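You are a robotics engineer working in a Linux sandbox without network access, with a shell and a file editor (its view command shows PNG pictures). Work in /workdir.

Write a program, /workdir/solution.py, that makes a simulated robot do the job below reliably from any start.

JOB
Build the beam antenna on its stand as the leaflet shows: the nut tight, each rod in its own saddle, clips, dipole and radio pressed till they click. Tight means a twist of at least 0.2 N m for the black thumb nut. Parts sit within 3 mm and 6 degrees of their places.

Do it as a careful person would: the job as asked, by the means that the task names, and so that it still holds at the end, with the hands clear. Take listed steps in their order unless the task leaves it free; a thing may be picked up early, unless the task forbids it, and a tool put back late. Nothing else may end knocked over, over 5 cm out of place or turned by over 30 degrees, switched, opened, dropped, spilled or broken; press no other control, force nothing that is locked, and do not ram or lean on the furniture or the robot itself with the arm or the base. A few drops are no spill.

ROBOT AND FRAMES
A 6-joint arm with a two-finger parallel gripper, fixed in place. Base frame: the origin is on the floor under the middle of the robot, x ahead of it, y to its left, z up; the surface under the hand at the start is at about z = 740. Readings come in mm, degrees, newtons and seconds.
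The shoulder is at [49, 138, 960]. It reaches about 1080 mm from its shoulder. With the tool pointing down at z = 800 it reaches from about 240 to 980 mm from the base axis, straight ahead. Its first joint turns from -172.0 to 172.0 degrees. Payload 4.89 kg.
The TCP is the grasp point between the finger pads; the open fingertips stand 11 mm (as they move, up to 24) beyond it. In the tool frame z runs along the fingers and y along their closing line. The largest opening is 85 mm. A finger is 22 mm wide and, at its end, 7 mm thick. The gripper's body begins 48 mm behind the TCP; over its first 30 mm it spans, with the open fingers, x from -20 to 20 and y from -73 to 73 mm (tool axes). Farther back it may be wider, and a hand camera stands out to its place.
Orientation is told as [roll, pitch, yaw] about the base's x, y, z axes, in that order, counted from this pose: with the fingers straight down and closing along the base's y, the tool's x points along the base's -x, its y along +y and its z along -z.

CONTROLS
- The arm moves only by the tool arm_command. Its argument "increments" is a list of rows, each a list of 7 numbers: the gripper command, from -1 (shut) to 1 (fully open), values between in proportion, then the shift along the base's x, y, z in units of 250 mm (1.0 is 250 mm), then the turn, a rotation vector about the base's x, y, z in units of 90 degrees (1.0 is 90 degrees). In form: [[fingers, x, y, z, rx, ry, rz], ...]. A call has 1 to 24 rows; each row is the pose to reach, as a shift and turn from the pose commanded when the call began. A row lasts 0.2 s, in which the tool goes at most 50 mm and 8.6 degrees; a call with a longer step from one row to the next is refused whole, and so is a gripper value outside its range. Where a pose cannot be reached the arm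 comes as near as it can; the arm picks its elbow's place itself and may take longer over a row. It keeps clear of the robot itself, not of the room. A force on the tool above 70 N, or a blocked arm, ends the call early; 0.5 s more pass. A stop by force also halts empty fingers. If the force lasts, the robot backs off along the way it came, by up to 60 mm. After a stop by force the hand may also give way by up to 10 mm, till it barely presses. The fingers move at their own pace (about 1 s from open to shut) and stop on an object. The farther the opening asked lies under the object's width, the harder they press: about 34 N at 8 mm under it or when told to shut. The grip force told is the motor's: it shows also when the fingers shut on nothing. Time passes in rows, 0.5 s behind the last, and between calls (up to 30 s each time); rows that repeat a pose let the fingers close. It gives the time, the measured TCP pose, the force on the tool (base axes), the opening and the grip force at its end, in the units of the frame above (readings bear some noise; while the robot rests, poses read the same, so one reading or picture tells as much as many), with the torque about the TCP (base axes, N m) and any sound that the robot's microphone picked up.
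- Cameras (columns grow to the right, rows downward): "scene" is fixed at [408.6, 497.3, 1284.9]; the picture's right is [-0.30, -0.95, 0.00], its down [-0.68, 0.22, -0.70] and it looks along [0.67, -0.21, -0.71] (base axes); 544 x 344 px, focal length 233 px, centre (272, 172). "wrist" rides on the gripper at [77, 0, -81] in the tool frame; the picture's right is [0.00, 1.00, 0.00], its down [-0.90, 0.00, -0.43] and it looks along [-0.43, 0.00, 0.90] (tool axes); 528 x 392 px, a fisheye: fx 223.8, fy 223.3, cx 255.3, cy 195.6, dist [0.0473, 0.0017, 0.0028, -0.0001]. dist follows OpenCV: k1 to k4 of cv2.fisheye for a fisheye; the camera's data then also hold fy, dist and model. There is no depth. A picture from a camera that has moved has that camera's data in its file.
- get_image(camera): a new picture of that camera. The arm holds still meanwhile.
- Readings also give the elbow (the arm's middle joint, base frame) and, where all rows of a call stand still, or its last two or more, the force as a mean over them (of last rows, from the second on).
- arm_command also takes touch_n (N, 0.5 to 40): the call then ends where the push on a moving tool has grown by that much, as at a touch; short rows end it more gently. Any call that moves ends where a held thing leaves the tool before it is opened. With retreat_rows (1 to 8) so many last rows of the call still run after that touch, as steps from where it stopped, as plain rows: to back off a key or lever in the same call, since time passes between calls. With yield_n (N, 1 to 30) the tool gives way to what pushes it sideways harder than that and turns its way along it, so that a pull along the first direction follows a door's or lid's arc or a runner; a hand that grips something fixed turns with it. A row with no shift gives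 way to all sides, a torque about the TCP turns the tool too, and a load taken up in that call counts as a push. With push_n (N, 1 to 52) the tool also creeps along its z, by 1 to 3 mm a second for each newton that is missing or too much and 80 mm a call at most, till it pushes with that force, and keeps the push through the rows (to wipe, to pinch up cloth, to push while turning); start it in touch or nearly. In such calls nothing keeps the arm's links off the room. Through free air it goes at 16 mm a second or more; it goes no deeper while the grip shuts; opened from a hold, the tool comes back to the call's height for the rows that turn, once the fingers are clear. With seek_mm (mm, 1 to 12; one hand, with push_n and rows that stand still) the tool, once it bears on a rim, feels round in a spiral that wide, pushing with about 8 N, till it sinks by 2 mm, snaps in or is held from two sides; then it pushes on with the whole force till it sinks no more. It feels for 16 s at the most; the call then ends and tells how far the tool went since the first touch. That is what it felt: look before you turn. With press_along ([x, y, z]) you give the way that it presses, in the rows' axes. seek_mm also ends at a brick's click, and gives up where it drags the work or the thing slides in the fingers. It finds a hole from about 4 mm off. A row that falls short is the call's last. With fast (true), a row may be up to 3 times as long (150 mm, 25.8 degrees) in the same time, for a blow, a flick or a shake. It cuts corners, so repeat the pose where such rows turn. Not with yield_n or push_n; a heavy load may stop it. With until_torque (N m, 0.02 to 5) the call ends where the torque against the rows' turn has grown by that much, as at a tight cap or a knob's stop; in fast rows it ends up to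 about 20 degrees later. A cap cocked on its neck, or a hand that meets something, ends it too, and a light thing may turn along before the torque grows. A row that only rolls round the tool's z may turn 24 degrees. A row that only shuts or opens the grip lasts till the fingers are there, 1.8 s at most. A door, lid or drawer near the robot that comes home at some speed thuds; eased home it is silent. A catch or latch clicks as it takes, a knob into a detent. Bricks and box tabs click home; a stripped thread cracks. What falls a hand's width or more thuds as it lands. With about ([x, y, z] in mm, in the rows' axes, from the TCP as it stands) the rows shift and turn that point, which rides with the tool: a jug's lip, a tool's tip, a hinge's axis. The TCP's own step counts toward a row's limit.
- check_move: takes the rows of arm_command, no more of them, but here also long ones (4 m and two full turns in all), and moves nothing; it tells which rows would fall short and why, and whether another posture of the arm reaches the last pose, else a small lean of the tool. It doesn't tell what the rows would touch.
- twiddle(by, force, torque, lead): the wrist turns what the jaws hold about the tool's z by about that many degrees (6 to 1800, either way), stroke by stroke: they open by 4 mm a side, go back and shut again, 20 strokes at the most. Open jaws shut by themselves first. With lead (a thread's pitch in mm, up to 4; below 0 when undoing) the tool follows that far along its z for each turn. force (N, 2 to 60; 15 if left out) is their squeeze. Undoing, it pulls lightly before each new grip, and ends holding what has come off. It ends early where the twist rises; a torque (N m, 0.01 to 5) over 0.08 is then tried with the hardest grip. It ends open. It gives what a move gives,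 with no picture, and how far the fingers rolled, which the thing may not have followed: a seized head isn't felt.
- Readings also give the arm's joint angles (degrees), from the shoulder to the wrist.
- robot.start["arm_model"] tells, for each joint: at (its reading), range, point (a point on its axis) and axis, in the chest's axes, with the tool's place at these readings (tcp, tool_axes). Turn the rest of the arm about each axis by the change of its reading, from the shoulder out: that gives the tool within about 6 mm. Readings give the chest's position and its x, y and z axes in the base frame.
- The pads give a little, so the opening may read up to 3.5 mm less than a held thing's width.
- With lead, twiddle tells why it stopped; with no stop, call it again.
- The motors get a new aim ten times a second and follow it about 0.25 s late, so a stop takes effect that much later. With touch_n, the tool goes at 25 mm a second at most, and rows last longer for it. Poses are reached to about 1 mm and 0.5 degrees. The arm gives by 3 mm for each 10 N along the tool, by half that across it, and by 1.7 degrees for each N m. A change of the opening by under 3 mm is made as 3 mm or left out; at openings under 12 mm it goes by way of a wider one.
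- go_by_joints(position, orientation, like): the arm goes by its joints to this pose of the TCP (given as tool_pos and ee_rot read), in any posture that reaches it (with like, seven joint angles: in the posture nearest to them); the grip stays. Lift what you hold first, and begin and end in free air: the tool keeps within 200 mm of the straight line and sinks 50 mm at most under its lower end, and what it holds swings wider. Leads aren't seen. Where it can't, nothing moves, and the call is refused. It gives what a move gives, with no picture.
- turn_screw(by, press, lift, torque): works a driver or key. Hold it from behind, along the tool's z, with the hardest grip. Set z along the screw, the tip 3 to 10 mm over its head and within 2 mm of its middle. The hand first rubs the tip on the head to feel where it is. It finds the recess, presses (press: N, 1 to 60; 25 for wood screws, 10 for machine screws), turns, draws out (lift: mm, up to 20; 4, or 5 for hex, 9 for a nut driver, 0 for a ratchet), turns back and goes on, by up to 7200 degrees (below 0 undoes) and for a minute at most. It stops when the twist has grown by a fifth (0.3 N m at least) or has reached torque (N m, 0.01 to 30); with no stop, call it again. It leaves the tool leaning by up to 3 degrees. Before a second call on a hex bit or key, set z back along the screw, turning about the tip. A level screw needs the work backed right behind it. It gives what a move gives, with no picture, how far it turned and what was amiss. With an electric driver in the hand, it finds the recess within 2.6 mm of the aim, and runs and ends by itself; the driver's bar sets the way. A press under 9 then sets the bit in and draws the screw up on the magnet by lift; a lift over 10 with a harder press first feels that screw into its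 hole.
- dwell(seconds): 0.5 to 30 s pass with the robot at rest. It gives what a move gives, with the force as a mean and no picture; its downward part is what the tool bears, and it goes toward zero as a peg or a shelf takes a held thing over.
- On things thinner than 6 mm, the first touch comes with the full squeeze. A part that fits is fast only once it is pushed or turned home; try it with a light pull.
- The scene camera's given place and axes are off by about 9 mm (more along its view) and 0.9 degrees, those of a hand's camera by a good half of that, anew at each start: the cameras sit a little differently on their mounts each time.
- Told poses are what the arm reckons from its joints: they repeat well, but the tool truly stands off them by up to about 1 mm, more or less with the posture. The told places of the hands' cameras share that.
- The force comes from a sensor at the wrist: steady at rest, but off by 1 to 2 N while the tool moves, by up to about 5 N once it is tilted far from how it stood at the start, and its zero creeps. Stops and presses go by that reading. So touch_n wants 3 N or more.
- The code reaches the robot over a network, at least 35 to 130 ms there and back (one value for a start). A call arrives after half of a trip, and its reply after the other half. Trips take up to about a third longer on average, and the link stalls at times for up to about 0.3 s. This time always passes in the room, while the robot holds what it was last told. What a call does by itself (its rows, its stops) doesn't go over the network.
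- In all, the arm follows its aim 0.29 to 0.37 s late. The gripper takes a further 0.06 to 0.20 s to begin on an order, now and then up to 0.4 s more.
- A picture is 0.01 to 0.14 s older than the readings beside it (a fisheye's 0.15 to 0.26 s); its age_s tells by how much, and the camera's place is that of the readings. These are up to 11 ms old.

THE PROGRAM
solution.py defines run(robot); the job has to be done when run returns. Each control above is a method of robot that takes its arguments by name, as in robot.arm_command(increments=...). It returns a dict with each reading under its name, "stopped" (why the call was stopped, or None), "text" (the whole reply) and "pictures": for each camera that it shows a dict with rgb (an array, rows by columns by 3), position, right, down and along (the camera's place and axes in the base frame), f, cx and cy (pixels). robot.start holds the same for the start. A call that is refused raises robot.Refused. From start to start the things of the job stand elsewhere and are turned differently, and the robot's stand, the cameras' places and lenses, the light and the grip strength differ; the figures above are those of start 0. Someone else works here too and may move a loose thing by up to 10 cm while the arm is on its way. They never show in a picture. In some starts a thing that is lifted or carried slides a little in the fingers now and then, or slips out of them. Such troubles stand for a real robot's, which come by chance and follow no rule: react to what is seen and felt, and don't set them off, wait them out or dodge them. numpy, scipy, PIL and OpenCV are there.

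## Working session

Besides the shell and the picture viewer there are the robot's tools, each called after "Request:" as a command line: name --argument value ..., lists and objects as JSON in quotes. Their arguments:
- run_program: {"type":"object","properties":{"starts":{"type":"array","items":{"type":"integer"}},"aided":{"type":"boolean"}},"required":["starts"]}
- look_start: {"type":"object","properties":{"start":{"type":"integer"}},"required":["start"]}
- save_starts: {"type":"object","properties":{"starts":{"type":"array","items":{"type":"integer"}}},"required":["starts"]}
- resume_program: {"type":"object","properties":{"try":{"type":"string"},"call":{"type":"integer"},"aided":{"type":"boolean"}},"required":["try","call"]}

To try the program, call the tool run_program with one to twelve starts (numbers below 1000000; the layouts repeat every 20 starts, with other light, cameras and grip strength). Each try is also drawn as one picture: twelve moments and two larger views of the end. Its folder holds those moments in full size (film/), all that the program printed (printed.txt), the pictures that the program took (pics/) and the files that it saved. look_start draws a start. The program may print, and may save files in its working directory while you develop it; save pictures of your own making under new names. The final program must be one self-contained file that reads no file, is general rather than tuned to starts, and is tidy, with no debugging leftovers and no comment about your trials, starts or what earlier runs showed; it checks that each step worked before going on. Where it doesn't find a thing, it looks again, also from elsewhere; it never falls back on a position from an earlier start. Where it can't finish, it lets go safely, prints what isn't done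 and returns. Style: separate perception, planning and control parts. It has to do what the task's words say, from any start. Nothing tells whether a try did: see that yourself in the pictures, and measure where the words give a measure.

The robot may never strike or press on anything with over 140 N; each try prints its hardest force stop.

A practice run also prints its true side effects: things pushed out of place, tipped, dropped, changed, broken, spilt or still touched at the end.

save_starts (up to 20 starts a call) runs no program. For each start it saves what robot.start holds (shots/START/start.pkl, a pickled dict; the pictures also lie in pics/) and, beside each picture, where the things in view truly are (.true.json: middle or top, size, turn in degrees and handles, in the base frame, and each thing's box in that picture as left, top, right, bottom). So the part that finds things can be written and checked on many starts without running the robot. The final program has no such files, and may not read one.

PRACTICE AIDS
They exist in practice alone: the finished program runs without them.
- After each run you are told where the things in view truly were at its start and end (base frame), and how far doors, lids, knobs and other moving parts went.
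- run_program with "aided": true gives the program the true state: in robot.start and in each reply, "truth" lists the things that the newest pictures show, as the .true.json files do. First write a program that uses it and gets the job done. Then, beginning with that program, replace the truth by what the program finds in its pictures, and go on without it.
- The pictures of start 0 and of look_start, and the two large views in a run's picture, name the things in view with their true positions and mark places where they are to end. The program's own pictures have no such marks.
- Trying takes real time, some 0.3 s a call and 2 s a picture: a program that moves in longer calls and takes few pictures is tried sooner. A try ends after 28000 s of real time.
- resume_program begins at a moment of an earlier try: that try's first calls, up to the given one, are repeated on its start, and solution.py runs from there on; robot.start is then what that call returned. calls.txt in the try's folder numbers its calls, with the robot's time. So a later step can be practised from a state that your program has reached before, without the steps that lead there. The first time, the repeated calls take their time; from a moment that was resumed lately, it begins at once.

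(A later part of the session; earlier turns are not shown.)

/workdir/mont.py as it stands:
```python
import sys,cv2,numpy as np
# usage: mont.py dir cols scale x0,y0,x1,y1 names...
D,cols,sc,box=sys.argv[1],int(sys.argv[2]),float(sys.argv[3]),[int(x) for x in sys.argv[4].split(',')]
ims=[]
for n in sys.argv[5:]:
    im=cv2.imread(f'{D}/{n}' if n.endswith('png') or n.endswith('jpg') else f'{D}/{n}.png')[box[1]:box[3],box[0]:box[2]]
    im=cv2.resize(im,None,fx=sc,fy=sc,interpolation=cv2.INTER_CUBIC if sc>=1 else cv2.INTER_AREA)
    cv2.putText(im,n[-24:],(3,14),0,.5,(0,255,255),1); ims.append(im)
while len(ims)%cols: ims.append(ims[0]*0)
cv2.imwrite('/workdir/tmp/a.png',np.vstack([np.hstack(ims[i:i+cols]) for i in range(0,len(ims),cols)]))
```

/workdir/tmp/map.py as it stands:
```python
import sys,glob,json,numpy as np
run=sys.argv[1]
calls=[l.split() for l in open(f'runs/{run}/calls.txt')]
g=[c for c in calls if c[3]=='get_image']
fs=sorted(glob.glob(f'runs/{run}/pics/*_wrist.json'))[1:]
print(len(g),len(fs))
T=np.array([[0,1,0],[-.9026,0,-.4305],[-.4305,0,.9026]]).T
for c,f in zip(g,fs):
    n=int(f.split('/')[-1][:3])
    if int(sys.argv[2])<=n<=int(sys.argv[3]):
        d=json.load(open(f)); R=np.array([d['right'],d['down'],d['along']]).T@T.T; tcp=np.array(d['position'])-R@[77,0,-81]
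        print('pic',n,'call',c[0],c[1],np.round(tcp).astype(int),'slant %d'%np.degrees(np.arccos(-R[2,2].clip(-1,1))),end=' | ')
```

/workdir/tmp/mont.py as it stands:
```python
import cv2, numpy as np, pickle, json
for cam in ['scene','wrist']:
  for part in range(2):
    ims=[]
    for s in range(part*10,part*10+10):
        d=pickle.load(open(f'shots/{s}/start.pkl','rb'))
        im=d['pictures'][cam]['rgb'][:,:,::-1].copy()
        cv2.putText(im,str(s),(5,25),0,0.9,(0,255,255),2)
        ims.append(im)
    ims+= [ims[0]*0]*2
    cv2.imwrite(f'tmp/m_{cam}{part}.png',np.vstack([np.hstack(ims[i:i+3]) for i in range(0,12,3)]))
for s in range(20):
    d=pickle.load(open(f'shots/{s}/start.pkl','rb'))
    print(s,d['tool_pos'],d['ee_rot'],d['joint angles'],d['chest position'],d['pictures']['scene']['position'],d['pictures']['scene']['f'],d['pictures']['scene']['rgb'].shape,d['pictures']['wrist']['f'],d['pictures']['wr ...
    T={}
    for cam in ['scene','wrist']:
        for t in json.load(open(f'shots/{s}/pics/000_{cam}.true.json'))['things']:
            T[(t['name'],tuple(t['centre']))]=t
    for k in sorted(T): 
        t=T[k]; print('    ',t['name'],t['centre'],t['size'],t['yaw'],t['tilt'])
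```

Request:
run_program --starts '[424,426,427,429,430,431,432,433,434,436,437,438]'

```text
start 424: the program ran to its end; ended at 796 s after 387 calls; force stops 0; side effects: none; picture: runs/060_start424/film.png
truly, at the start (base frame, mm): antenna boom middle [841.0, 379.0, 755.0], turned -102.0 degrees; red antenna rod middle [626.0, 173.0, 759.0], turned -116.0 degrees; yellow antenna rod middle [673.0, 270.0, 759.0], turned -116.0 degrees; green antenna rod middle [611.0, 141.0, 759.0], turned -116.0 degrees; blue antenna rod middle [657.0, 238.0, 759.0], turned -116.0 degrees; purple antenna rod middle [642.0, 206.0, 759.0], turned -116.0 degrees; black thumb nut middle [707.0, 468.0, 747.0], turned -39.0 degrees; orange rod clip middle [543.0, 535.0, 747.0], turned -66.0 degrees; orange rod clip middle [578.0, 376.0, 747.0], turned -99.0 degrees; orange rod clip middle [637.0, 470.0, 747.0], turned -85.0 degrees; orange rod clip middle [544.0, 439.0, 747.0], turned -106.0 degrees; orange rod clip middle [514.0, 328.0, 747.0], turned -92.0 degrees; white dipole block middle [774.0, 36.0, 750.0], turned 9.0 degrees; teal link radio middle [910.0, 91.0, 773.0], turned -84.0 degrees; rod rest middle [642.0, 205.0, 750.0], turned -116.0 degrees
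truly, at the end (base frame, mm): antenna boom middle [670.0, 390.0, 809.0], turned -90.0 degrees; red antenna rod middle [671.0, 540.0, 814.0], turned -90.0 degrees; yellow antenna rod middle [671.0, 431.0, 814.0], turned -90.0 degrees; green antenna rod middle [671.0, 348.0, 814.0], turned -90.0 degrees; blue antenna rod middle [671.0, 295.0, 814.0], turned -90.0 degrees; purple antenna rod middle [670.0, 241.0, 814.0], turned -90.0 degrees; black thumb nut middle [670.0, 390.0, 816.0], turned -121.0 degrees; orange rod clip middle [670.0, 348.0, 825.0], turned -90.0 degrees; orange rod clip middle [670.0, 240.0, 825.0], turned -90.0 degrees; orange rod clip middle [670.0, 430.0, 825.0], turned -90.0 degrees; orange rod clip middle [670.0, 294.0, 825.0], turned -90.0 degrees; orange rod clip middle [670.0, 540.0, 825.0], turned -90.0 degrees; white dipole block middle [670.0, 485.0, 822.0], turned 90.0 degrees; teal link radio middle [670.0, 485.0, 849.0], turned -54.0 degrees; rod rest middle [642.0, 206.0, 750.0], turned -116.0 degrees
Setback: the clip isn't between the fingers.
The antenna is built.

start 426: the program ran to its end; ended at 770 s after 369 calls; force stops 0; side effects: none; picture: runs/060_start426/film.png
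truly, at the start (base frame, mm): antenna boom middle [804.0, 423.0, 755.0], turned -98.0 degrees; red antenna rod middle [669.0, 39.0, 759.0], turned -90.0 degrees; yellow antenna rod middle [668.0, 147.0, 759.0], turned -90.0 degrees; green antenna rod middle [669.0, 3.0, 759.0], turned -90.0 degrees; blue antenna rod middle [668.0, 111.0, 759.0], turned -90.0 degrees; purple antenna rod middle [668.0, 75.0, 759.0], turned -90.0 degrees; black thumb nut middle [884.0, -38.0, 747.0], turned -37.0 degrees; orange rod clip middle [654.0, 424.0, 747.0], turned -92.0 degrees; orange rod clip middle [675.0, 494.0, 747.0], turned -72.0 degrees; orange rod clip middle [641.0, 549.0, 747.0], turned -75.0 degrees; orange rod clip middle [651.0, 308.0, 747.0], turned -113.0 degrees; orange rod clip middle [672.0, 197.0, 747.0], turned -110.0 degrees; white dipole block middle [821.0, 76.0, 750.0], turned -8.0 degrees; teal link radio middle [893.0, 126.0, 773.0], turned -93.0 degrees; rod rest middle [668.0, 75.0, 750.0], turned -90.0 degrees
truly, at the end (base frame, mm): antenna boom middle [720.0, 390.0, 809.0], turned -90.0 degrees; red antenna rod middle [720.0, 540.0, 814.0], turned -90.0 degrees; yellow antenna rod middle [720.0, 430.0, 814.0], turned -90.0 degrees; green antenna rod middle [720.0, 348.0, 814.0], turned -90.0 degrees; blue antenna rod middle [720.0, 294.0, 814.0], turned -90.0 degrees; purple antenna rod middle [720.0, 240.0, 814.0], turned -90.0 degrees; black thumb nut middle [720.0, 390.0, 816.0], turned -120.0 degrees; orange rod clip middle [720.0, 348.0, 825.0], turned -90.0 degrees; orange rod clip middle [720.0, 240.0, 825.0], turned -90.0 degrees; orange rod clip middle [720.0, 294.0, 825.0], turned -90.0 degrees; orange rod clip middle [719.0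, 540.0, 825.0], turned -90.0 degrees; orange rod clip middle [720.0, 430.0, 825.0], turned -90.0 degrees; white dipole block middle [719.0, 485.0, 822.0], turned -90.0 degrees; teal link radio middle [719.0, 485.0, 849.0], turned -64.0 degrees; rod rest middle [668.0, 75.0, 750.0], turned -90.0 degrees; plug stand middle [893.0, 126.0, 748.0], turned -93.0 degrees
The antenna is built.

start 427: the program ran to its end; ended at 900 s after 430 calls; force stops 0; side effects: none; picture: runs/060_start427/film.png
truly, at the start (base frame, mm): antenna boom middle [867.0, 368.0, 755.0], turned -91.0 degrees; red antenna rod middle [697.0, -16.0, 759.0], turned -108.0 degrees; yellow antenna rod middle [730.0, 87.0, 759.0], turned -108.0 degrees; green antenna rod middle [687.0, -51.0, 759.0], turned -108.0 degrees; blue antenna rod middle [719.0, 52.0, 759.0], turned -108.0 degrees; purple antenna rod middle [708.0, 18.0, 759.0], turned -108.0 degrees; black thumb nut middle [747.0, 154.0, 747.0], turned -15.0 degrees; orange rod clip middle [579.0, 367.0, 747.0], turned -105.0 degrees; orange rod clip middle [594.0, 477.0, 747.0], turned -53.0 degrees; orange rod clip middle [601.0, 426.0, 747.0], turned -93.0 degrees; orange rod clip middle [543.0, 437.0, 747.0], turned -65.0 degrees; orange rod clip middle [592.0, 317.0, 747.0], turned -71.0 degrees; white dipole block middle [667.0, 232.0, 750.0], turned 111.0 degrees; teal link radio middle [831.0, 0.0, 773.0], turned -56.0 degrees
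truly, at the end (base frame, mm): antenna boom middle [670.0, 340.0, 809.0], turned -90.0 degrees; red antenna rod middle [670.0, 490.0, 814.0], turned -90.0 degrees; yellow antenna rod middle [670.0, 380.0, 814.0], turned -90.0 degrees; green antenna rod middle [670.0, 298.0, 814.0], turned -89.0 degrees; blue antenna rod middle [671.0, 244.0, 814.0], turned -90.0 degrees; purple antenna rod middle [671.0, 190.0, 814.0], turned -90.0 degrees; black thumb nut middle [670.0, 340.0, 816.0], turned -100.0 degrees; orange rod clip middle [670.0, 380.0, 825.0], turned -90.0 degrees; orange rod clip middle [670.0, 298.0, 825.0], turned 90.0 degrees; orange rod clip middle [670.0, 244.0, 825.0], turned -90.0 degrees; orange rod clip middle [671.0, 190.0, 825.0], turned -90.0 degrees; orange rod clip middle [670.0, 490.0, 825.0], turned 90.0 degrees; white dipole block middle [670.0, 435.0, 822.0], turned 90.0 degrees; teal link radio middle [670.0, 435.0, 849.0], turned -26.0 degrees; rod rest middle [708.0, 17.0, 750.0], turned -108.0 degrees; plug stand middle [831.0, 0.0, 748.0], turned -56.0 degrees
Setback: stopped in row 7: the held thing left the tool.
Setback: the blue rod didn't come up.
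The antenna is built.

start 429: the program ran to its end; ended at 798 s after 384 calls; force stops 0; side effects: none; picture: runs/060_start429/film.png
truly, at the start (base frame, mm): antenna boom middle [876.0, 433.0, 755.0], turned -82.0 degrees; red antenna rod middle [717.0, 181.0, 759.0], turned -79.0 degrees; yellow antenna rod middle [696.0, 287.0, 759.0], turned -79.0 degrees; green antenna rod middle [724.0, 145.0, 759.0], turned -79.0 degrees; blue antenna rod middle [703.0, 251.0, 759.0], turned -79.0 degrees; purple antenna rod middle [710.0, 216.0, 759.0], turned -79.0 degrees; black thumb nut middle [779.0, 349.0, 747.0], turned -157.0 degrees; orange rod clip middle [708.0, 551.0, 747.0], turned -96.0 degrees; orange rod clip middle [649.0, 543.0, 747.0], turned -94.0 degrees; orange rod clip middle [696.0, 368.0, 747.0], turned -107.0 degrees; orange rod clip middle [617.0, 479.0, 747.0], turned -92.0 degrees; orange rod clip middle [657.0, 393.0, 747.0], turned -94.0 degrees; white dipole block middle [801.0, 13.0, 750.0], turned 151.0 degrees; teal link radio middle [919.0, 90.0, 773.0], turned -79.0 degrees; rod rest middle [710.0, 216.0, 750.0], turned -79.0 degrees
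truly, at the end (base frame, mm): antenna boom middle [770.0, 440.0, 809.0], turned -90.0 degrees; red antenna rod middle [771.0, 590.0, 814.0], turned -91.0 degrees; yellow antenna rod middle [770.0, 480.0, 814.0], turned -90.0 degrees; green antenna rod middle [770.0, 399.0, 814.0], turned -90.0 degrees; blue antenna rod middle [769.0, 344.0, 814.0], turned -90.0 degrees; purple antenna rod middle [770.0, 290.0, 814.0], turned -90.0 degrees; black thumb nut middle [770.0, 440.0, 816.0], turned 60.0 degrees; orange rod clip middle [769.0, 290.0, 825.0], turned -90.0 degrees; orange rod clip middle [770.0, 480.0, 825.0], turned -90.0 degrees; orange rod clip middle [770.0, 590.0, 825.0], turned -90.0 degrees; orange rod clip middle [770.0, 398.0, 825.0], turned -90.0 degrees; orange rod clip middle [770.0, 344.0, 825.0], turned -90.0 degrees; white dipole block middle [770.0, 535.0, 822.0], turned 90.0 degrees; teal link radio middle [770.0, 535.0, 849.0], turned -50.0 degrees; rod rest middle [710.0, 216.0, 750.0], turned -79.0 degrees; plug stand middle [919.0, 90.0, 748.0], turned -79.0 degrees
Setback: the red rod slipped out.
The antenna is built.

start 430: the program ran to its end; ended at 816 s after 387 calls; force stops 0; side effects: none; picture: runs/060_start430/film.png
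truly, at the start (base frame, mm): antenna boom middle [927.0, 332.0, 755.0], turned -90.0 degrees; red antenna rod middle [736.0, -9.0, 759.0], turned -66.0 degrees; yellow antenna rod middle [691.0, 90.0, 759.0], turned -66.0 degrees; green antenna rod middle [751.0, -42.0, 759.0], turned -66.0 degrees; blue antenna rod middle [706.0, 57.0, 759.0], turned -66.0 degrees; purple antenna rod middle [721.0, 24.0, 759.0], turned -66.0 degrees; black thumb nut middle [774.0, 206.0, 747.0], turned -103.0 degrees; orange rod clip middle [738.0, 464.0, 747.0], turned -61.0 degrees; orange rod clip middle [674.0, 491.0, 747.0], turned -62.0 degrees; orange rod clip middle [696.0, 415.0, 747.0], turned -54.0 degrees; orange rod clip middle [670.0, 314.0, 747.0], turned -117.0 degrees; orange rod clip middle [648.0, 254.0, 747.0], turned -91.0 degrees; white dipole block middle [850.0, 304.0, 750.0], turned -15.0 degrees; teal link radio middle [851.0, -25.0, 773.0], turned -86.0 degrees
truly, at the end (base frame, mm): antenna boom middle [770.0, 340.0, 809.0], turned -90.0 degrees; red antenna rod middle [770.0, 490.0, 814.0], turned -90.0 degrees; yellow antenna rod middle [770.0, 380.0, 814.0], turned -90.0 degrees; green antenna rod middle [771.0, 298.0, 814.0], turned -90.0 degrees; blue antenna rod middle [771.0, 245.0, 814.0], turned -90.0 degrees; purple antenna rod middle [771.0, 190.0, 814.0], turned -90.0 degrees; black thumb nut middle [770.0, 340.0, 816.0], turned 172.0 degrees; orange rod clip middle [770.0, 298.0, 825.0], turned 90.0 degrees; orange rod clip middle [771.0, 190.0, 825.0], turned -90.0 degrees; orange rod clip middle [770.0, 244.0, 825.0], turned 91.0 degrees; orange rod clip middle [770.0, 380.0, 825.0], turned -90.0 degrees; orange rod clip middle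 [769.0, 490.0, 825.0], turned -90.0 degrees; white dipole block middle [770.0, 435.0, 822.0], turned -90.0 degrees; teal link radio middle [770.0, 435.0, 849.0], turned -56.0 degrees; rod rest middle [721.0, 24.0, 750.0], turned -66.0 degrees; plug stand middle [851.0, -25.0, 748.0], turned -86.0 degrees
The antenna is built.

start 431: the program ran to its end; ended at 818 s after 392 calls; force stops 0; side effects: none; picture: runs/060_start431/film.png
truly, at the start (base frame, mm): antenna boom middle [769.0, 245.0, 755.0], turned -84.0 degrees; red antenna rod middle [604.0, -11.0, 759.0], turned -57.0 degrees; yellow antenna rod middle [546.0, 80.0, 759.0], turned -57.0 degrees; green antenna rod middle [624.0, -41.0, 759.0], turned -57.0 degrees; blue antenna rod middle [565.0, 49.0, 759.0], turned -57.0 degrees; purple antenna rod middle [585.0, 19.0, 759.0], turned -57.0 degrees; black thumb nut middle [696.0, 221.0, 747.0], turned -67.0 degrees; orange rod clip middle [645.0, 470.0, 747.0], turned -56.0 degrees; orange rod clip middle [600.0, 497.0, 747.0], turned -106.0 degrees; orange rod clip middle [608.0, 413.0, 747.0], turned -108.0 degrees; orange rod clip middle [611.0, 246.0, 747.0], turned -103.0 degrees; orange rod clip middle [582.0, 298.0, 747.0], turned -55.0 degrees; white dipole block middle [874.0, -8.0, 750.0], turned -91.0 degrees; teal link radio middle [863.0, 79.0, 773.0], turned -106.0 degrees; rod rest middle [585.0, 19.0, 750.0], turned -57.0 degrees
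truly, at the end (base frame, mm): antenna boom middle [670.0, 340.0, 809.0], turned -90.0 degrees; red antenna rod middle [671.0, 490.0, 814.0], turned -90.0 degrees; yellow antenna rod middle [671.0, 380.0, 814.0], turned -90.0 degrees; green antenna rod middle [670.0, 298.0, 814.0], turned -90.0 degrees; blue antenna rod middle [670.0, 244.0, 814.0], turned -90.0 degrees; purple antenna rod middle [670.0, 190.0, 814.0], turned -90.0 degrees; black thumb nut middle [670.0, 340.0, 816.0], turned -122.0 degrees; orange rod clip middle [670.0, 298.0, 825.0], turned 90.0 degrees; orange rod clip middle [670.0, 244.0, 825.0], turned -90.0 degrees; orange rod clip middle [670.0, 190.0, 825.0], turned -90.0 degrees; orange rod clip middle [670.0, 490.0, 825.0], turned -90.0 degrees; orange rod clip middle [670.0, 380.0, 825.0], turned 90.0 degrees; white dipole block middle [670.0, 435.0, 822.0], turned -90.0 degrees; teal link radio middle [670.0, 435.0, 849.0], turned -76.0 degrees; rod rest middle [585.0, 19.0, 750.0], turned -57.0 degrees; plug stand middle [863.0, 79.0, 748.0], turned -106.0 degrees
The antenna is built.

start 432: the program ran to its end; ended at 744 s after 359 calls; force stops 0; side effects: none; picture: runs/060_start432/film.png
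truly, at the start (base frame, mm): antenna boom middle [762.0, 367.0, 755.0], turned -98.0 degrees; red antenna rod middle [657.0, 17.0, 759.0], turned -82.0 degrees; yellow antenna rod middle [642.0, 124.0, 759.0], turned -82.0 degrees; green antenna rod middle [663.0, -18.0, 759.0], turned -82.0 degrees; blue antenna rod middle [647.0, 88.0, 759.0], turned -82.0 degrees; purple antenna rod middle [652.0, 53.0, 759.0], turned -82.0 degrees; black thumb nut middle [687.0, 222.0, 747.0], turned 53.0 degrees; orange rod clip middle [546.0, 487.0, 747.0], turned -61.0 degrees; orange rod clip middle [590.0, 385.0, 747.0], turned -121.0 degrees; orange rod clip middle [645.0, 454.0, 747.0], turned -104.0 degrees; orange rod clip middle [569.0, 321.0, 747.0], turned -79.0 degrees; orange rod clip middle [577.0, 210.0, 747.0], turned -100.0 degrees; white dipole block middle [872.0, -67.0, 750.0], turned -98.0 degrees; teal link radio middle [881.0, 51.0, 773.0], turned -83.0 degrees
truly, at the end (base frame, mm): antenna boom middle [670.0, 340.0, 809.0], turned -90.0 degrees; red antenna rod middle [671.0, 490.0, 814.0], turned -90.0 degrees; yellow antenna rod middle [671.0, 380.0, 814.0], turned -90.0 degrees; green antenna rod middle [670.0, 298.0, 814.0], turned -90.0 degrees; blue antenna rod middle [671.0, 244.0, 814.0], turned -90.0 degrees; purple antenna rod middle [671.0, 190.0, 814.0], turned -90.0 degrees; black thumb nut middle [670.0, 340.0, 816.0], turned -29.0 degrees; orange rod clip middle [670.0, 244.0, 825.0], turned -90.0 degrees; orange rod clip middle [670.0, 190.0, 825.0], turned -90.0 degrees; orange rod clip middle [670.0, 298.0, 825.0], turned -90.0 degrees; orange rod clip middle [670.0, 490.0, 825.0], turned -90.0 degrees; orange rod clip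 middle [670.0, 380.0, 825.0], turned -89.0 degrees; white dipole block middle [670.0, 435.0, 822.0], turned -90.0 degrees; teal link radio middle [670.0, 435.0, 849.0], turned -53.0 degrees; rod rest middle [652.0, 53.0, 750.0], turned -82.0 degrees; plug stand middle [881.0, 51.0, 748.0], turned -83.0 degrees
The antenna is built.

start 433: the program ran to its end; ended at 754 s after 353 calls; force stops 0; side effects: none; picture: runs/060_start433/film.png
truly, at the start (base frame, mm): antenna boom middle [747.0, 351.0, 755.0], turned -88.0 degrees; red antenna rod middle [602.0, 21.0, 759.0], turned -69.0 degrees; yellow antenna rod middle [564.0, 122.0, 759.0], turned -69.0 degrees; green antenna rod middle [615.0, -13.0, 759.0], turned -69.0 degrees; blue antenna rod middle [577.0, 88.0, 759.0], turned -69.0 degrees; purple antenna rod middle [590.0, 54.0, 759.0], turned -69.0 degrees; black thumb nut middle [562.0, 489.0, 747.0], turned -130.0 degrees; orange rod clip middle [529.0, 555.0, 747.0], turned -66.0 degrees; orange rod clip middle [479.0, 547.0, 747.0], turned -63.0 degrees; orange rod clip middle [531.0, 327.0, 747.0], turned -63.0 degrees; orange rod clip middle [538.0, 244.0, 747.0], turned -84.0 degrees; orange rod clip middle [514.0, 418.0, 747.0], turned -100.0 degrees; white dipole block middle [727.0, 75.0, 750.0], turned -3.0 degrees; teal link radio middle [803.0, 49.0, 773.0], turned -97.0 degrees; rod rest middle [590.0, 54.0, 750.0], turned -69.0 degrees; plug stand middle [803.0, 49.0, 748.0], turned -97.0 degrees
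truly, at the end (base frame, mm): antenna boom middle [620.0, 390.0, 809.0], turned -90.0 degrees; red antenna rod middle [620.0, 540.0, 814.0], turned -90.0 degrees; yellow antenna rod middle [620.0, 430.0, 814.0], turned -90.0 degrees; green antenna rod middle [620.0, 348.0, 814.0], turned -90.0 degrees; blue antenna rod middle [620.0, 294.0, 814.0], turned -90.0 degrees; purple antenna rod middle [620.0, 240.0, 814.0], turned -90.0 degrees; black thumb nut middle [620.0, 390.0, 816.0], turned 147.0 degrees; orange rod clip middle [620.0, 348.0, 825.0], turned -90.0 degrees; orange rod clip middle [620.0, 240.0, 825.0], turned -90.0 degrees; orange rod clip middle [619.0, 540.0, 825.0], turned -90.0 degrees; orange rod clip middle [620.0, 430.0, 825.0], turned -90.0 degrees; orange rod clip middle [620.0, 294.0, 825.0], turned -90.0 degrees; white dipole block middle [620.0, 485.0, 822.0], turned 90.0 degrees; teal link radio middle [620.0, 485.0, 849.0], turned -67.0 degrees; rod rest middle [589.0, 55.0, 750.0], turned -69.0 degrees; leaflet middle [930.0, 341.0, 873.0], turned -90.0 degrees
Setback: the clip isn't between the fingers.
The antenna is built.

start 434: the program ran to its end; ended at 1181 s after 543 calls; force stops 0; side effects: ba clip3 on the floor; picture: runs/060_start434/film.png
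truly, at the start (base frame, mm): antenna boom middle [866.0, 389.0, 755.0], turned -81.0 degrees; red antenna rod middle [691.0, 190.0, 759.0], turned -100.0 degrees; yellow antenna rod middle [710.0, 296.0, 759.0], turned -100.0 degrees; green antenna rod middle [685.0, 154.0, 759.0], turned -100.0 degrees; blue antenna rod middle [704.0, 261.0, 759.0], turned -100.0 degrees; purple antenna rod middle [698.0, 225.0, 759.0], turned -100.0 degrees; black thumb nut middle [670.0, 567.0, 747.0], turned 91.0 degrees; orange rod clip middle [573.0, 627.0, 747.0], turned -94.0 degrees; orange rod clip middle [623.0, 468.0, 747.0], turned -72.0 degrees; orange rod clip middle [642.0, 413.0, 747.0], turned -81.0 degrees; orange rod clip middle [579.0, 483.0, 747.0], turned -74.0 degrees; orange rod clip middle [622.0, 364.0, 747.0], turned -74.0 degrees; white dipole block middle [949.0, 29.0, 750.0], turned 159.0 degrees; teal link radio middle [842.0, 112.0, 773.0], turned -58.0 degrees
truly, at the end (base frame, mm): antenna boom middle [720.0, 440.0, 809.0], turned -90.0 degrees; red antenna rod middle [720.0, 590.0, 814.0], turned -90.0 degrees; yellow antenna rod middle [721.0, 481.0, 814.0], turned -90.0 degrees; green antenna rod middle [720.0, 398.0, 814.0], turned -90.0 degrees; blue antenna rod middle [720.0, 344.0, 814.0], turned -90.0 degrees; purple antenna rod middle [720.0, 291.0, 814.0], turned -90.0 degrees; black thumb nut middle [720.0, 440.0, 816.0], turned 7.0 degrees; orange rod clip middle [720.0, 480.0, 825.0], turned -90.0 degrees; orange rod clip middle [596.0, 556.0, 747.0], turned -162.0 degrees; orange rod clip middle [660.0, 91.0, 747.0], turned -170.0 degrees; orange rod clip middle [720.0, 590.0, 825.0], turned -90.0 degrees; white dipole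 block middle [949.0, 29.0, 750.0], turned 159.0 degrees; teal link radio middle [842.0, 112.0, 773.0], turned -58.0 degrees; plug stand middle [842.0, 112.0, 748.0], turned -58.0 degrees; rod rest middle [698.0, 225.0, 750.0], turned -100.0 degrees; leaflet middle [1088.0, 434.0, 873.0], turned -88.0 degrees
Setback: stopped in row 9: the held thing left the tool.
Setback: the clip isn't to be seen.
Setback: the clip isn't to be seen.
Setback: the clip isn't to be seen.
Setback: the clip isn't to be seen.
Setback: the clip isn't to be seen.
Setback: the clip isn't to be seen.
Setback: the clip isn't to be seen.
Not done: clip, clip, clip, dipole, radio.

start 436: the program ran to its end; ended at 822 s after 375 calls; force stops 0; side effects: none; picture: runs/060_start436/film.png
truly, at the start (base frame, mm): antenna boom middle [871.0, 401.0, 755.0], turned -77.0 degrees; red antenna rod middle [709.0, 22.0, 759.0], turned -72.0 degrees; yellow antenna rod middle [676.0, 125.0, 759.0], turned -72.0 degrees; green antenna rod middle [720.0, -12.0, 759.0], turned -72.0 degrees; blue antenna rod middle [687.0, 91.0, 759.0], turned -72.0 degrees; purple antenna rod middle [698.0, 57.0, 759.0], turned -72.0 degrees; black thumb nut middle [773.0, 295.0, 747.0], turned -57.0 degrees; orange rod clip middle [660.0, 498.0, 747.0], turned -128.0 degrees; orange rod clip middle [599.0, 543.0, 747.0], turned -115.0 degrees; orange rod clip middle [654.0, 297.0, 747.0], turned -54.0 degrees; orange rod clip middle [626.0, 355.0, 747.0], turned -61.0 degrees; orange rod clip middle [578.0, 425.0, 747.0], turned -52.0 degrees; white dipole block middle [890.0, -8.0, 750.0], turned 45.0 degrees; teal link radio middle [862.0, 129.0, 773.0], turned -108.0 degrees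; teal cell middle [855.0, -298.0, 755.0], turned -90.0 degrees; rod rest middle [698.0, 56.0, 750.0], turned -72.0 degrees
truly, at the end (base frame, mm): antenna boom middle [720.0, 390.0, 809.0], turned -90.0 degrees; red antenna rod middle [720.0, 540.0, 814.0], turned -90.0 degrees; yellow antenna rod middle [720.0, 430.0, 814.0], turned -90.0 degrees; green antenna rod middle [720.0, 348.0, 814.0], turned -90.0 degrees; blue antenna rod middle [720.0, 294.0, 814.0], turned -90.0 degrees; purple antenna rod middle [720.0, 241.0, 814.0], turned -90.0 degrees; black thumb nut middle [720.0, 390.0, 816.0], turned -162.0 degrees; orange rod clip middle [720.0, 240.0, 825.0], turned -90.0 degrees; orange rod clip middle [720.0, 294.0, 825.0], turned -90.0 degrees; orange rod clip middle [720.0, 540.0, 825.0], turned -90.0 degrees; orange rod clip middle [720.0, 430.0, 825.0], turned 90.0 degrees; orange rod clip middle [720.0, 348.0, 825.0], turned 90.0 degrees; white dipole block middle [720.0, 485.0, 822.0], turned 90.0 degrees; teal link radio middle [720.0, 485.0, 849.0], turned -78.0 degrees; rod rest middle [698.0, 56.0, 750.0], turned -72.0 degrees; plug stand middle [862.0, 129.0, 748.0], turned -108.0 degrees
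Setback: the boom isn't where it was seen.
The antenna is built.

start 437: the program ran to its end; ended at 760 s after 353 calls; force stops 0; side effects: none; picture: runs/060_start437/film.png
truly, at the start (base frame, mm): antenna boom middle [812.0, 295.0, 755.0], turned -77.0 degrees; red antenna rod middle [592.0, -74.0, 759.0], turned -109.0 degrees; yellow antenna rod middle [627.0, 28.0, 759.0], turned -109.0 degrees; green antenna rod middle [581.0, -108.0, 759.0], turned -109.0 degrees; blue antenna rod middle [616.0, -6.0, 759.0], turned -109.0 degrees; purple antenna rod middle [604.0, -40.0, 759.0], turned -109.0 degrees; black thumb nut middle [582.0, 194.0, 747.0], turned 92.0 degrees; orange rod clip middle [631.0, 463.0, 747.0], turned -77.0 degrees; orange rod clip middle [656.0, 383.0, 747.0], turned -115.0 degrees; orange rod clip middle [592.0, 248.0, 747.0], turned -64.0 degrees; orange rod clip middle [518.0, 255.0, 747.0], turned -76.0 degrees; orange rod clip middle [557.0, 125.0, 747.0], turned -113.0 degrees; white dipole block middle [777.0, -27.0, 750.0], turned -3.0 degrees; teal link radio middle [854.0, -17.0, 773.0], turned -117.0 degrees; rod rest middle [604.0, -41.0, 750.0], turned -109.0 degrees; plug stand middle [854.0, -17.0, 748.0], turned -117.0 degrees
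truly, at the end (base frame, mm): antenna boom middle [670.0, 290.0, 809.0], turned -90.0 degrees; red antenna rod middle [670.0, 440.0, 814.0], turned -90.0 degrees; yellow antenna rod middle [670.0, 330.0, 814.0], turned -90.0 degrees; green antenna rod middle [670.0, 248.0, 814.0], turned -90.0 degrees; blue antenna rod middle [670.0, 194.0, 814.0], turned -90.0 degrees; purple antenna rod middle [669.0, 140.0, 814.0], turned -90.0 degrees; black thumb nut middle [670.0, 290.0, 816.0], turned 7.0 degrees; orange rod clip middle [669.0, 194.0, 825.0], turned -90.0 degrees; orange rod clip middle [669.0, 140.0, 825.0], turned -90.0 degrees; orange rod clip middle [670.0, 248.0, 825.0], turned -90.0 degrees; orange rod clip middle [670.0, 330.0, 825.0], turned -90.0 degrees; orange rod clip middle [670.0, 440.0, 825.0], turned -90.0 degrees; white dipole block middle [670.0, 385.0, 822.0], turned 90.0 degrees; teal link radio middle [670.0, 385.0, 849.0], turned -87.0 degrees; rod rest middle [604.0, -41.0, 750.0], turned -109.0 degrees; plug stand middle [854.0, -17.0, 748.0], turned -117.0 degrees
The antenna is built.

start 438: the program ran to its end; ended at 724 s after 337 calls; force stops 0; side effects: none; picture: runs/060_start438/film.png
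truly, at the start (base frame, mm): antenna boom middle [673.0, 371.0, 755.0], turned -97.0 degrees; red antenna rod middle [500.0, -24.0, 759.0], turned -95.0 degrees; yellow antenna rod middle [509.0, 83.0, 759.0], turned -95.0 degrees; green antenna rod middle [497.0, -60.0, 759.0], turned -95.0 degrees; blue antenna rod middle [506.0, 48.0, 759.0], turned -95.0 degrees; purple antenna rod middle [503.0, 12.0, 759.0], turned -95.0 degrees; black thumb nut middle [516.0, 232.0, 747.0], turned -142.0 degrees; orange rod clip middle [565.0, 505.0, 747.0], turned -78.0 degrees; orange rod clip middle [456.0, 521.0, 747.0], turned -90.0 degrees; orange rod clip middle [436.0, 413.0, 747.0], turned -56.0 degrees; orange rod clip middle [482.0, 346.0, 747.0], turned -63.0 degrees; orange rod clip middle [454.0, 276.0, 747.0], turned -56.0 degrees; white dipole block middle [648.0, 12.0, 750.0], turned 15.0 degrees; teal link radio middle [730.0, 98.0, 773.0], turned -89.0 degrees; rod rest middle [503.0, 11.0, 750.0], turned -95.0 degrees
truly, at the end (base frame, mm): antenna boom middle [570.0, 340.0, 809.0], turned -90.0 degrees; red antenna rod middle [570.0, 490.0, 814.0], turned -90.0 degrees; yellow antenna rod middle [570.0, 380.0, 814.0], turned -90.0 degrees; green antenna rod middle [571.0, 298.0, 814.0], turned -90.0 degrees; blue antenna rod middle [571.0, 244.0, 814.0], turned -90.0 degrees; purple antenna rod middle [571.0, 190.0, 814.0], turned -90.0 degrees; black thumb nut middle [570.0, 340.0, 816.0], turned 136.0 degrees; orange rod clip middle [570.0, 298.0, 825.0], turned -90.0 degrees; orange rod clip middle [571.0, 190.0, 825.0], turned -90.0 degrees; orange rod clip middle [571.0, 244.0, 825.0], turned -89.0 degrees; orange rod clip middle [569.0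, 490.0, 825.0], turned 91.0 degrees; orange rod clip middle [570.0, 380.0, 825.0], turned -90.0 degrees; white dipole block middle [569.0, 435.0, 822.0], turned 90.0 degrees; teal link radio middle [569.0, 435.0, 849.0], turned -59.0 degrees; rod rest middle [503.0, 12.0, 750.0], turned -95.0 degrees; plug stand middle [730.0, 98.0, 748.0], turned -89.0 degrees
The antenna is built.
```

```bash
cd /workdir && cp solution.py tmp/final_060.py && rm -rf tmp/src_060 && cp -r src tmp/src_060 && python3 tmp/map.py 060_start434 0 420 | tr '|' '\n' | awk 'NR>1' | sed -n '42,72p' | awk '{printf "%s;", $0} END{print ""}' | sed -E 's/ +/ /g; s/pic //g; s/call /c/g; s/slant /s/g' | cut -c1-3000; echo; python3 tmp/map.py 060_start429 0 420 | tr '|' '\n' | awk 'NR>1' | sed -n '22,42p' | awk '{printf "%s;", $0} END{print ""}' | sed -E 's/ +/ /g; s/pic //g; s/call /c/g; s/slant /s/g' | cut -c1-3000
```

```text
 286 c244 535.9 [573 627 820] s0 ; 292 c250 549.4 [720 480 868] s0 ; 300 c258 562.4 [721 480 899] s0 ; 304 c261 568.0 [580 483 818] s0 ; 312 c269 581.8 [670 534 941] s0 ; 314 c271 584.4 [669 345 941] s0 ; 316 c273 587.3 [ 591 386 1051] s0 ; 318 c275 589.8 [ 591 565 1051] s0 ; 320 c277 592.3 [ 701 475 1051] s0 ; 322 c279 596.7 [ 611 6 1051] s0 ; 325 c281 600.8 [ 611 406 1051] s0 ; 328 c284 608.2 [ 748 -156 887] s0 ; 330 c286 612.5 [ 765 -113 887] s0 ; 332 c288 616.8 [ 808 -131 887] s0 ; 336 c292 627.6 [ 791 -173 887] s0 ; 340 c295 634.4 [ 821 336 1051] s0 ; 342 c297 638.6 [ 821 6 1051] s0 ; 344 c299 643.9 [928 213 907] s0 ; 346 c301 648.1 [ 482 226 1051] s0 ; 348 c303 653.2 [ 682 -214 1051] s0 ; 351 c306 660.7 [ 641 586 1051] s0 ; 354 c308 666.3 [ 889 174 1051] s0 ; 356 c310 672.1 [670 535 941] s0 ; 358 c312 674.7 [670 345 942] s0 ; 360 c314 677.6 [ 591 385 1051] s0 ; 362 c316 680.2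 [ 591 565 1051] s0 ; 364 c318 682.7 [ 701 475 1051] s0 ; 366 c320 687.3 [ 536 -12 1051] s0 ; 368 c322 691.4 [ 536 387 1052] s0 ; 371 c325 698.8 [ 757 -180 874] s0 ; 374 c327 703.1 [ 776 -137 874] s0 ;

 108 c86 178.5 [837 236 820] s0 ; 116 c92 192.4 [769 440 859] s0 ; 124 c99 202.7 [768 440 893] s0 ; 198 c163 364.4 [770 440 889] s0 ; 202 c167 372.0 [674 172 832] s14 ; 211 c175 390.8 [739 590 864] s15 ; 218 c181 402.4 [757 539 932] s0 ; 220 c183 406.6 [669 614 932] s0 ; 222 c185 410.8 [753 523 932] s0 ; 227 c189 421.5 [702 607 932] s0 ; 229 c191 428.5 [743 540 928] s0 ; 231 c193 432.6 [703 602 927] s0 ; 240 c201 449.4 [739 590 861] s0 ; 245 c206 456.8 [741 590 887] s0 ; 248 c209 462.5 [866 192 817] s0 ; 255 c215 477.6 [793 480 860] s0 ; 260 c220 485.4 [794 480 886] s0 ; 263 c223 490.7 [746 151 831] s0 ; 270 c229 505.3 [792 399 861] s0 ; 275 c234 513.1 [793 398 886] s0 ; 278 c237 517.8 [678 247 831] s0 ;
```

```bash
cd /workdir && sed -n '261,270p' runs/060_start434/calls.txt | tr '\n' ';'; sed -n '167,182p' runs/060_start429/calls.txt | tr '\n' ';'; cd runs; python3 ../mont.py . 3 0.85 0,0,528,392 060_start434/pics/304_wrist 060_start434/pics/312_wrist 060_start434/pics/346_wrist 060_start429/pics/202_wrist 060_start429/pics/211_wrist 060_start429/pics/218_wrist
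```

```text
261 568.0 s get_image;262 571.6 s arm_command;263 572.9 s arm_command;264 574.4 s arm_command;265 576.6 s arm_command;266 577.5 s arm_command;267 579.8 s arm_command;268 581.7 s arm_command;269 581.8 s get_image;270 584.3 s arm_command;167 372.0 s get_image;168 375.6 s arm_command;169 376.9 s arm_command;170 378.3 s arm_command;171 380.0 s arm_command;172 384.8 s arm_command;173 389.4 s arm_command;174 390.7 s arm_command;175 390.8 s get_image;176 392.5 s arm_command;177 395.2 s arm_command;178 396.0 s arm_command;179 400.3 s arm_command;180 402.4 s arm_command;181 402.4 s get_image;182 406.6 s arm_command;
```

View /workdir/tmp/a.png

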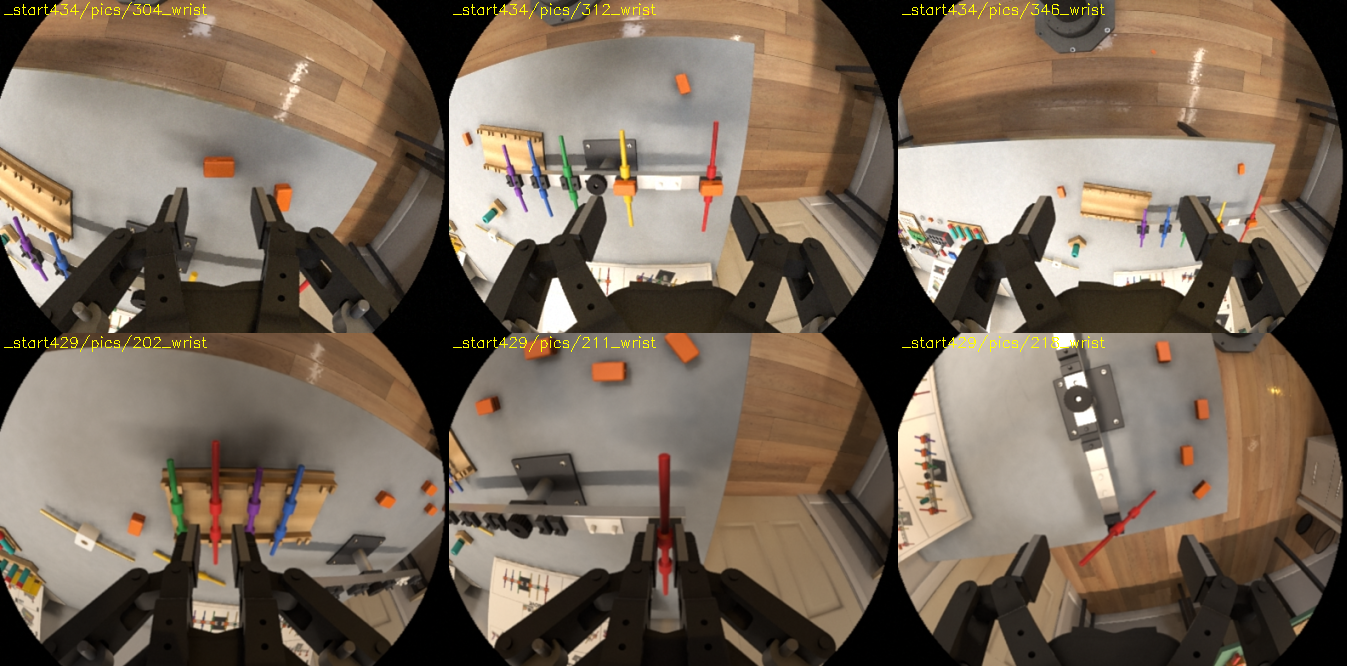

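```bash
cd /workdir && grep -H Setback runs/*start{109,129,209,309,329,409,429}/printed.txt | cut -c1-140; cat > tmp/re2.py <<'EOF'
import numpy as np
G=18.0; V=0
def run(robot):
    p=np.array(robot.start['tool_pos']); g=2*G/85-1
    rng=np.random.default_rng(V); d=np.array([8+rng.uniform(-4,4),rng.uniform(-8,8),84.])
    r=robot.arm_command(increments=[[g,0,0,0,0,0,0]]*2); f=r['gripper_force']
    rows=[d*(k+1)/7 for k in range(7)]+[d+[0,-12*(k+1),0] for k in range(12)]
    r=robot.arm_command(increments=[[g,*(x/250).tolist(),0,0,0] for x in rows])
    s=f"G {G} force {f} {r['stopped'] and r['stopped'][:18]} {r['tool_pos']} {r['width']}"
    robot.arm_command(increments=[[1,0,0,.16*k,0,0,0] for k in (1,2,3,4)]); robot.dwell(seconds=1)
    im=robot.get_image(camera='wrist')
    print(s,[(t['centre'],t['tilt']) for t in im.get('truth',[]) if 'clip' in t['name'] and t['centre'][2]<800])
EOF
cp tmp/re2.py solution.py
```

```text
runs/021_start109/printed.txt:Setback: the nut isn't to be seen.
runs/021_start109/printed.txt:Setback: the nut isn't to be seen.
runs/021_start109/printed.txt:Setback: the nut isn't to be seen.
runs/021_start109/printed.txt:Setback: the nut isn't to be seen.
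runs/021_start109/printed.txt:Setback: the nut isn't to be seen.
runs/021_start109/printed.txt:Setback: the nut isn't to be seen.
runs/021_start109/printed.txt:Setback: the nut isn't to be seen.
runs/021_start109/printed.txt:Setback: the nut isn't to be seen.
runs/022_start109/printed.txt:Setback: the nut can't be brought to its seat.
runs/022_start109/printed.txt:Setback: the nut can't be brought to its seat.
runs/022_start109/printed.txt:Setback: the nut can't be brought to its seat.
runs/022_start109/printed.txt:Setback: the nut can't be brought to its seat.
runs/022_start109/printed.txt:Setback: the nut can't be brought to its seat.
runs/022_start109/printed.txt:Setback: the nut can't be brought to its seat.
runs/022_start109/printed.txt:Setback: the nut can't be brought to its seat.
runs/022_start109/printed.txt:Setback: the nut can't be brought to its seat.
runs/039_start309/printed.txt:Setback: the clip can't be brought to its seat.
runs/044_start309/printed.txt:Setback: the red rod slipped out.
runs/045_start329/printed.txt:Setback: the red rod slipped out.
runs/045_start329/printed.txt:Setback: the green rod didn't come up.
runs/053_start409/printed.txt:Setback: the red rod slipped out.
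runs/060_start429/printed.txt:Setback: the red rod slipped out.
```

Request:
resume_program --try "060_start434" --call 264 --aided true

```text
start 434: the program ran to its end; ended at 581 s after 5 calls; force stops 0; side effects: none; picture: runs/061_start434/film.png
truly, at the start (base frame, mm): antenna boom middle [866.0, 389.0, 755.0], turned -81.0 degrees; red antenna rod middle [691.0, 190.0, 759.0], turned -100.0 degrees; yellow antenna rod middle [710.0, 296.0, 759.0], turned -100.0 degrees; green antenna rod middle [685.0, 154.0, 759.0], turned -100.0 degrees; blue antenna rod middle [704.0, 261.0, 759.0], turned -100.0 degrees; purple antenna rod middle [698.0, 225.0, 759.0], turned -100.0 degrees; black thumb nut middle [670.0, 567.0, 747.0], turned 91.0 degrees; orange rod clip middle [573.0, 627.0, 747.0], turned -94.0 degrees; orange rod clip middle [623.0, 468.0, 747.0], turned -72.0 degrees; orange rod clip middle [642.0, 413.0, 747.0], turned -81.0 degrees; orange rod clip middle [579.0, 483.0, 747.0], turned -74.0 degrees; orange rod clip middle [622.0, 364.0, 747.0], turned -74.0 degrees; white dipole block middle [949.0, 29.0, 750.0], turned 159.0 degrees; teal link radio middle [842.0, 112.0, 773.0], turned -58.0 degrees
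truly, at the end (base frame, mm): antenna boom middle [720.0, 440.0, 809.0], turned -90.0 degrees; red antenna rod middle [720.0, 590.0, 814.0], turned -90.0 degrees; yellow antenna rod middle [721.0, 481.0, 814.0], turned -90.0 degrees; green antenna rod middle [720.0, 398.0, 814.0], turned -90.0 degrees; blue antenna rod middle [720.0, 344.0, 814.0], turned -90.0 degrees; purple antenna rod middle [720.0, 291.0, 814.0], turned -90.0 degrees; black thumb nut middle [720.0, 440.0, 816.0], turned 7.0 degrees; orange rod clip middle [720.0, 480.0, 825.0], turned -90.0 degrees; orange rod clip middle [596.0, 556.0, 747.0], turned -162.0 degrees; orange rod clip middle [660.0, 91.0, 747.0], turned -170.0 degrees; orange rod clip middle [585.0, 485.0, 747.0], turned -86.0 degrees; orange rod clip middle [720.0, 590.0, 825.0], turned -90.0 degrees; white dipole block middle [949.0, 29.0, 750.0], turned 159.0 degrees; teal link radio middle [842.0, 112.0, 773.0], turned -58.0 degrees; rod rest middle [698.0, 225.0, 750.0], turned -100.0 degrees
G 18.0 force 25.9 stopped in row 8:  [587.9, 468.4, 867.6] 18.0 [([596.0, 556.0, 747.0], 0), ([660.0, 91.0, 747.0], 0), ([585.0, 485.0, 747.0], 0)]
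```

```bash
cd /workdir && cat > solution.py <<'EOF'
def run(robot):
    print(robot.start["text"][:420])
    for _ in range(1):
        robot.get_image(camera="wrist"); robot.get_image(camera="scene")
EOF
cat src/51_grips.py; sed -n 1,60p src/20_shapes.py
```

```text
# ----------------------------------------------------------------------------
# Planning: how the parts can be gripped.
# ----------------------------------------------------------------------------

@dataclass(frozen=True)
class Pinch:
    """A pair of faces by which a part can be taken."""
    point: tuple
    closing: float           # 0 closes along the part's y, 90 along its x
    width: float
    depths: tuple            # how far past the point the fingertips may go: down, sideways and up
    cost: float = 0.0
    swing: float = 180.0     # the hand may come from so far round the closing line

    def tool(self, flip, tilt):
        """The tool's pose in the part's frame, swung by tilt about the closing line.

        The fingertips stop short of the sides that they point to, for on these the part may stand.
        """
        way = np.array([math.sin(math.radians(tilt)), math.cos(math.radians(tilt))])
        depths = np.array([self.depths[1], self.depths[0 if way[1] > 0 else 2]]) - 11 * np.abs(way[::-1])
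        facing = np.abs(way) > 0.45
        tip = np.sign(way) * depths if facing.all() else way * depths[facing] / np.abs(way[facing])
        return (shift(*self.point) @ turn(z=self.closing + flip) @ DOWN @ shift(tip[0], 0, tip[1])
                @ turn(y=tilt) @ shift(z=-finger_length(self.width)))


MAKESHIFT = 5.0              # a pinch that costs so much serves only to shift a part or turn it over
PINCHES = {
    BOOM: ([Pinch((x, 0, 9), 0, 20, (6, 14, 0), abs(x) / 6) for x in (0, 12, -12)]
           + [Pinch((SADDLE_X[colour], 0, 20), 90, 28, (3.5, 8, 0), MAKESHIFT) for colour in ("green", "yellow")]),
    NUT: [Pinch((0, 0, 9), 0, 28, (4, 12, 3))],
    CLIP: [Pinch((0, 0, 8), 0, 16, (3, 12, 3)), Pinch((0, 0, 8), 90, 28, (4, 6, 3), 2, 15),
           Pinch((0, 0, 6.5), 90, 28, (4.5, 6, 4.5), MAKESHIFT)],
    DIPOLE: ([Pinch((0, 0, 11), 90, 34, (6, 12, 6))]
             + [Pinch((x, 0, 10), 0, 28, (8, 6, 8), MAKESHIFT) for x in (11, -11)]),
    RADIO: [Pinch((0, 0, 24), 0, 20, (7, 8, 10)), Pinch((0, 0, 36), 0, 20, (8, 8, 3), MAKESHIFT),
            Pinch((0, 0, 8), 0, 20, (3, 8, 10), MAKESHIFT)],
    **{rod: [Pinch((0, side * y, 0), 90, width, (4, 14, 4), cost) for side in (1, -1) for y, width, cost in
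             ((23.5, 12, 0), (30, 12, 2), (16, 12, MAKESHIFT), (8, 12, MAKESHIFT), (48, 6, MAKESHIFT + 3))]
       for rod in RODS.values()},
}


def boxed(columns, low, high):
    """Those of the points, given as three rows, that lie in a box."""
    inside = (columns > low[:, None]) & (columns < high[:, None])
    return columns[:, inside[0] & inside[1] & inside[2]]


class Clutter:
    """All that stands in the way, as points."""

    def __init__(self, things):
        self.points = points_of(things)
        self._columns = np.ascontiguousarray(self.points.T)

    def room(self, solids, poses, enough=12.0):
        """The least gap that solids leave to the clutter at these poses, up to `enough`."""
        middles = np.array([solid.pose[:3, 3] for solid in solids])
        spans = np.array([np.abs(solid.pose[:3, :3]) @ solid.half for solid in solids])
        lows, highs, least = middles - spans, middles + spans, enough
        for pose in poses:
            local = boxed(pose[:3, :3].T @ (self._columns - pose[:3, 3:]), lows.min(0) - least, highs.max(0) + least)
            for solid, low, high in zip(solids, lows, highs) if local.size else ():
                close = boxed(local, low - least, high + least)
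                if close.size:
                    least = min(least, solid.gap(close.T).min())
                if least < 0:
                    return least
        return least


@lru_cache(maxsize=None)
def grips_of(kind, swing, makeshift=False):
    """(pinch, the tool in the part's frame) for the grips that are swung no further than this."""
    part = Clutter([(kind.solids, shift())])
    grips = [(pinch, pinch.tool(flip, tilt)) for pinch in PINCHES[kind] if makeshift or pinch.cost < MAKESHIFT
             for flip in (0, 180) for tilt in range(-165, 181, 15) if abs(tilt) <= min(swing, pinch.swing)]
    return [(pinch, grip) for pinch, grip in grips if part.room(hand_solids(pinch.width + 4), [grip]) > 1.0]

# ----------------------------------------------------------------------------
# The kit and the hand. A part's origin is the middle of its underside (a
# rod's: the middle of its axis); x runs along the boom, towards its short rods.
# ----------------------------------------------------------------------------

BENCH_Z = 740.0
HEAD_Z = 55.0                # the stand's head, which bears the boom
STUD_Z = 78.5
PIN_X = 19.0
BAR_Z = 15.0                 # heights on the boom
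GROOVE_Z = 18.0
SADDLE_Z = 24.0
PAD_X, PAD_Z = -95.0, 17.0
SADDLE_X = {"red": -150.0, "yellow": -40.0, "green": 42.0, "blue": 96.0, "purple": 150.0}
ROD_LENGTH = {"red": 168.0, "yellow": 146.0, "green": 138.0, "blue": 130.0, "purple": 122.0}
ROD_REST_Z = 19.5            # a rod's axis over the bench, on the rod rest
HOLDER_Z = 17.0              # the radio's holder
DIPOLE_Z = 20.0
NUT_START = 5.0              # so high over its seat the nut meets the thread
FULL_OPENING = 85.0


@dataclass(frozen=True, eq=False)
class Kind:
    """What a part looks like and how it may lie."""
    name: str
    solids: list
    look: str                # the colour by which it is first spotted
    period: float            # it is the same after this turn about z; 0 if it is round
    rests: tuple             # the poses in which it can lie on the bench, the most upright first
    proof: float = 0.8       # so much of its outline must be seen to believe in it
    heights: tuple = (0.0,)  # it is first sought upright at these heights over the bench


def rest(height, x=0.0, y=0.0):
    return shift(z=height) @ turn(x, y)


def disc(x, z, radius, look):
    return post(x, 0, (z - 0.01, z + 0.01), radius, look)


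def boom_solids():
    solids = [block((-168, 168), (-10, 10), (0, BAR_Z)),
              block((PAD_X - 17, PAD_X + 17), (-10, 10), (BAR_Z, PAD_Z)),
              disc(0, BAR_Z, 3.3, "dark"), disc(PIN_X, BAR_Z, 2.7, "dark")]
    for x in SADDLE_X.values():
        solids.append(block((x - 4, x + 4), (-10, 10), (BAR_Z, GROOVE_Z), look="dark"))
        for side in (1, -1):
            solids += [block((x + 3.4 * side, x + 14 * side), (-10, 10), (BAR_Z, SADDLE_Z), look="dark"),
                       post(x + 9 * side, 0, (SADDLE_Z, SADDLE_Z + 5), 2, "dark")]
    return solids + [post(PAD_X + 10 * side, 0, (PAD_Z, PAD_Z + 7), 2.5) for side in (1, -1)]


def rod_kind(colour):
    half = ROD_LENGTH[colour] / 2 - 0.5
    solids = [bar((-half, half), 0, 2.9, colour), bar((12.6, 26), 0, 5.8, colour),
              bar((-26, -12.6), 0, 5.8, colour)]
    return Kind(colour + " rod", solids, colour, 180, (rest(6),), heights=(ROD_REST_Z, 6.0))
```

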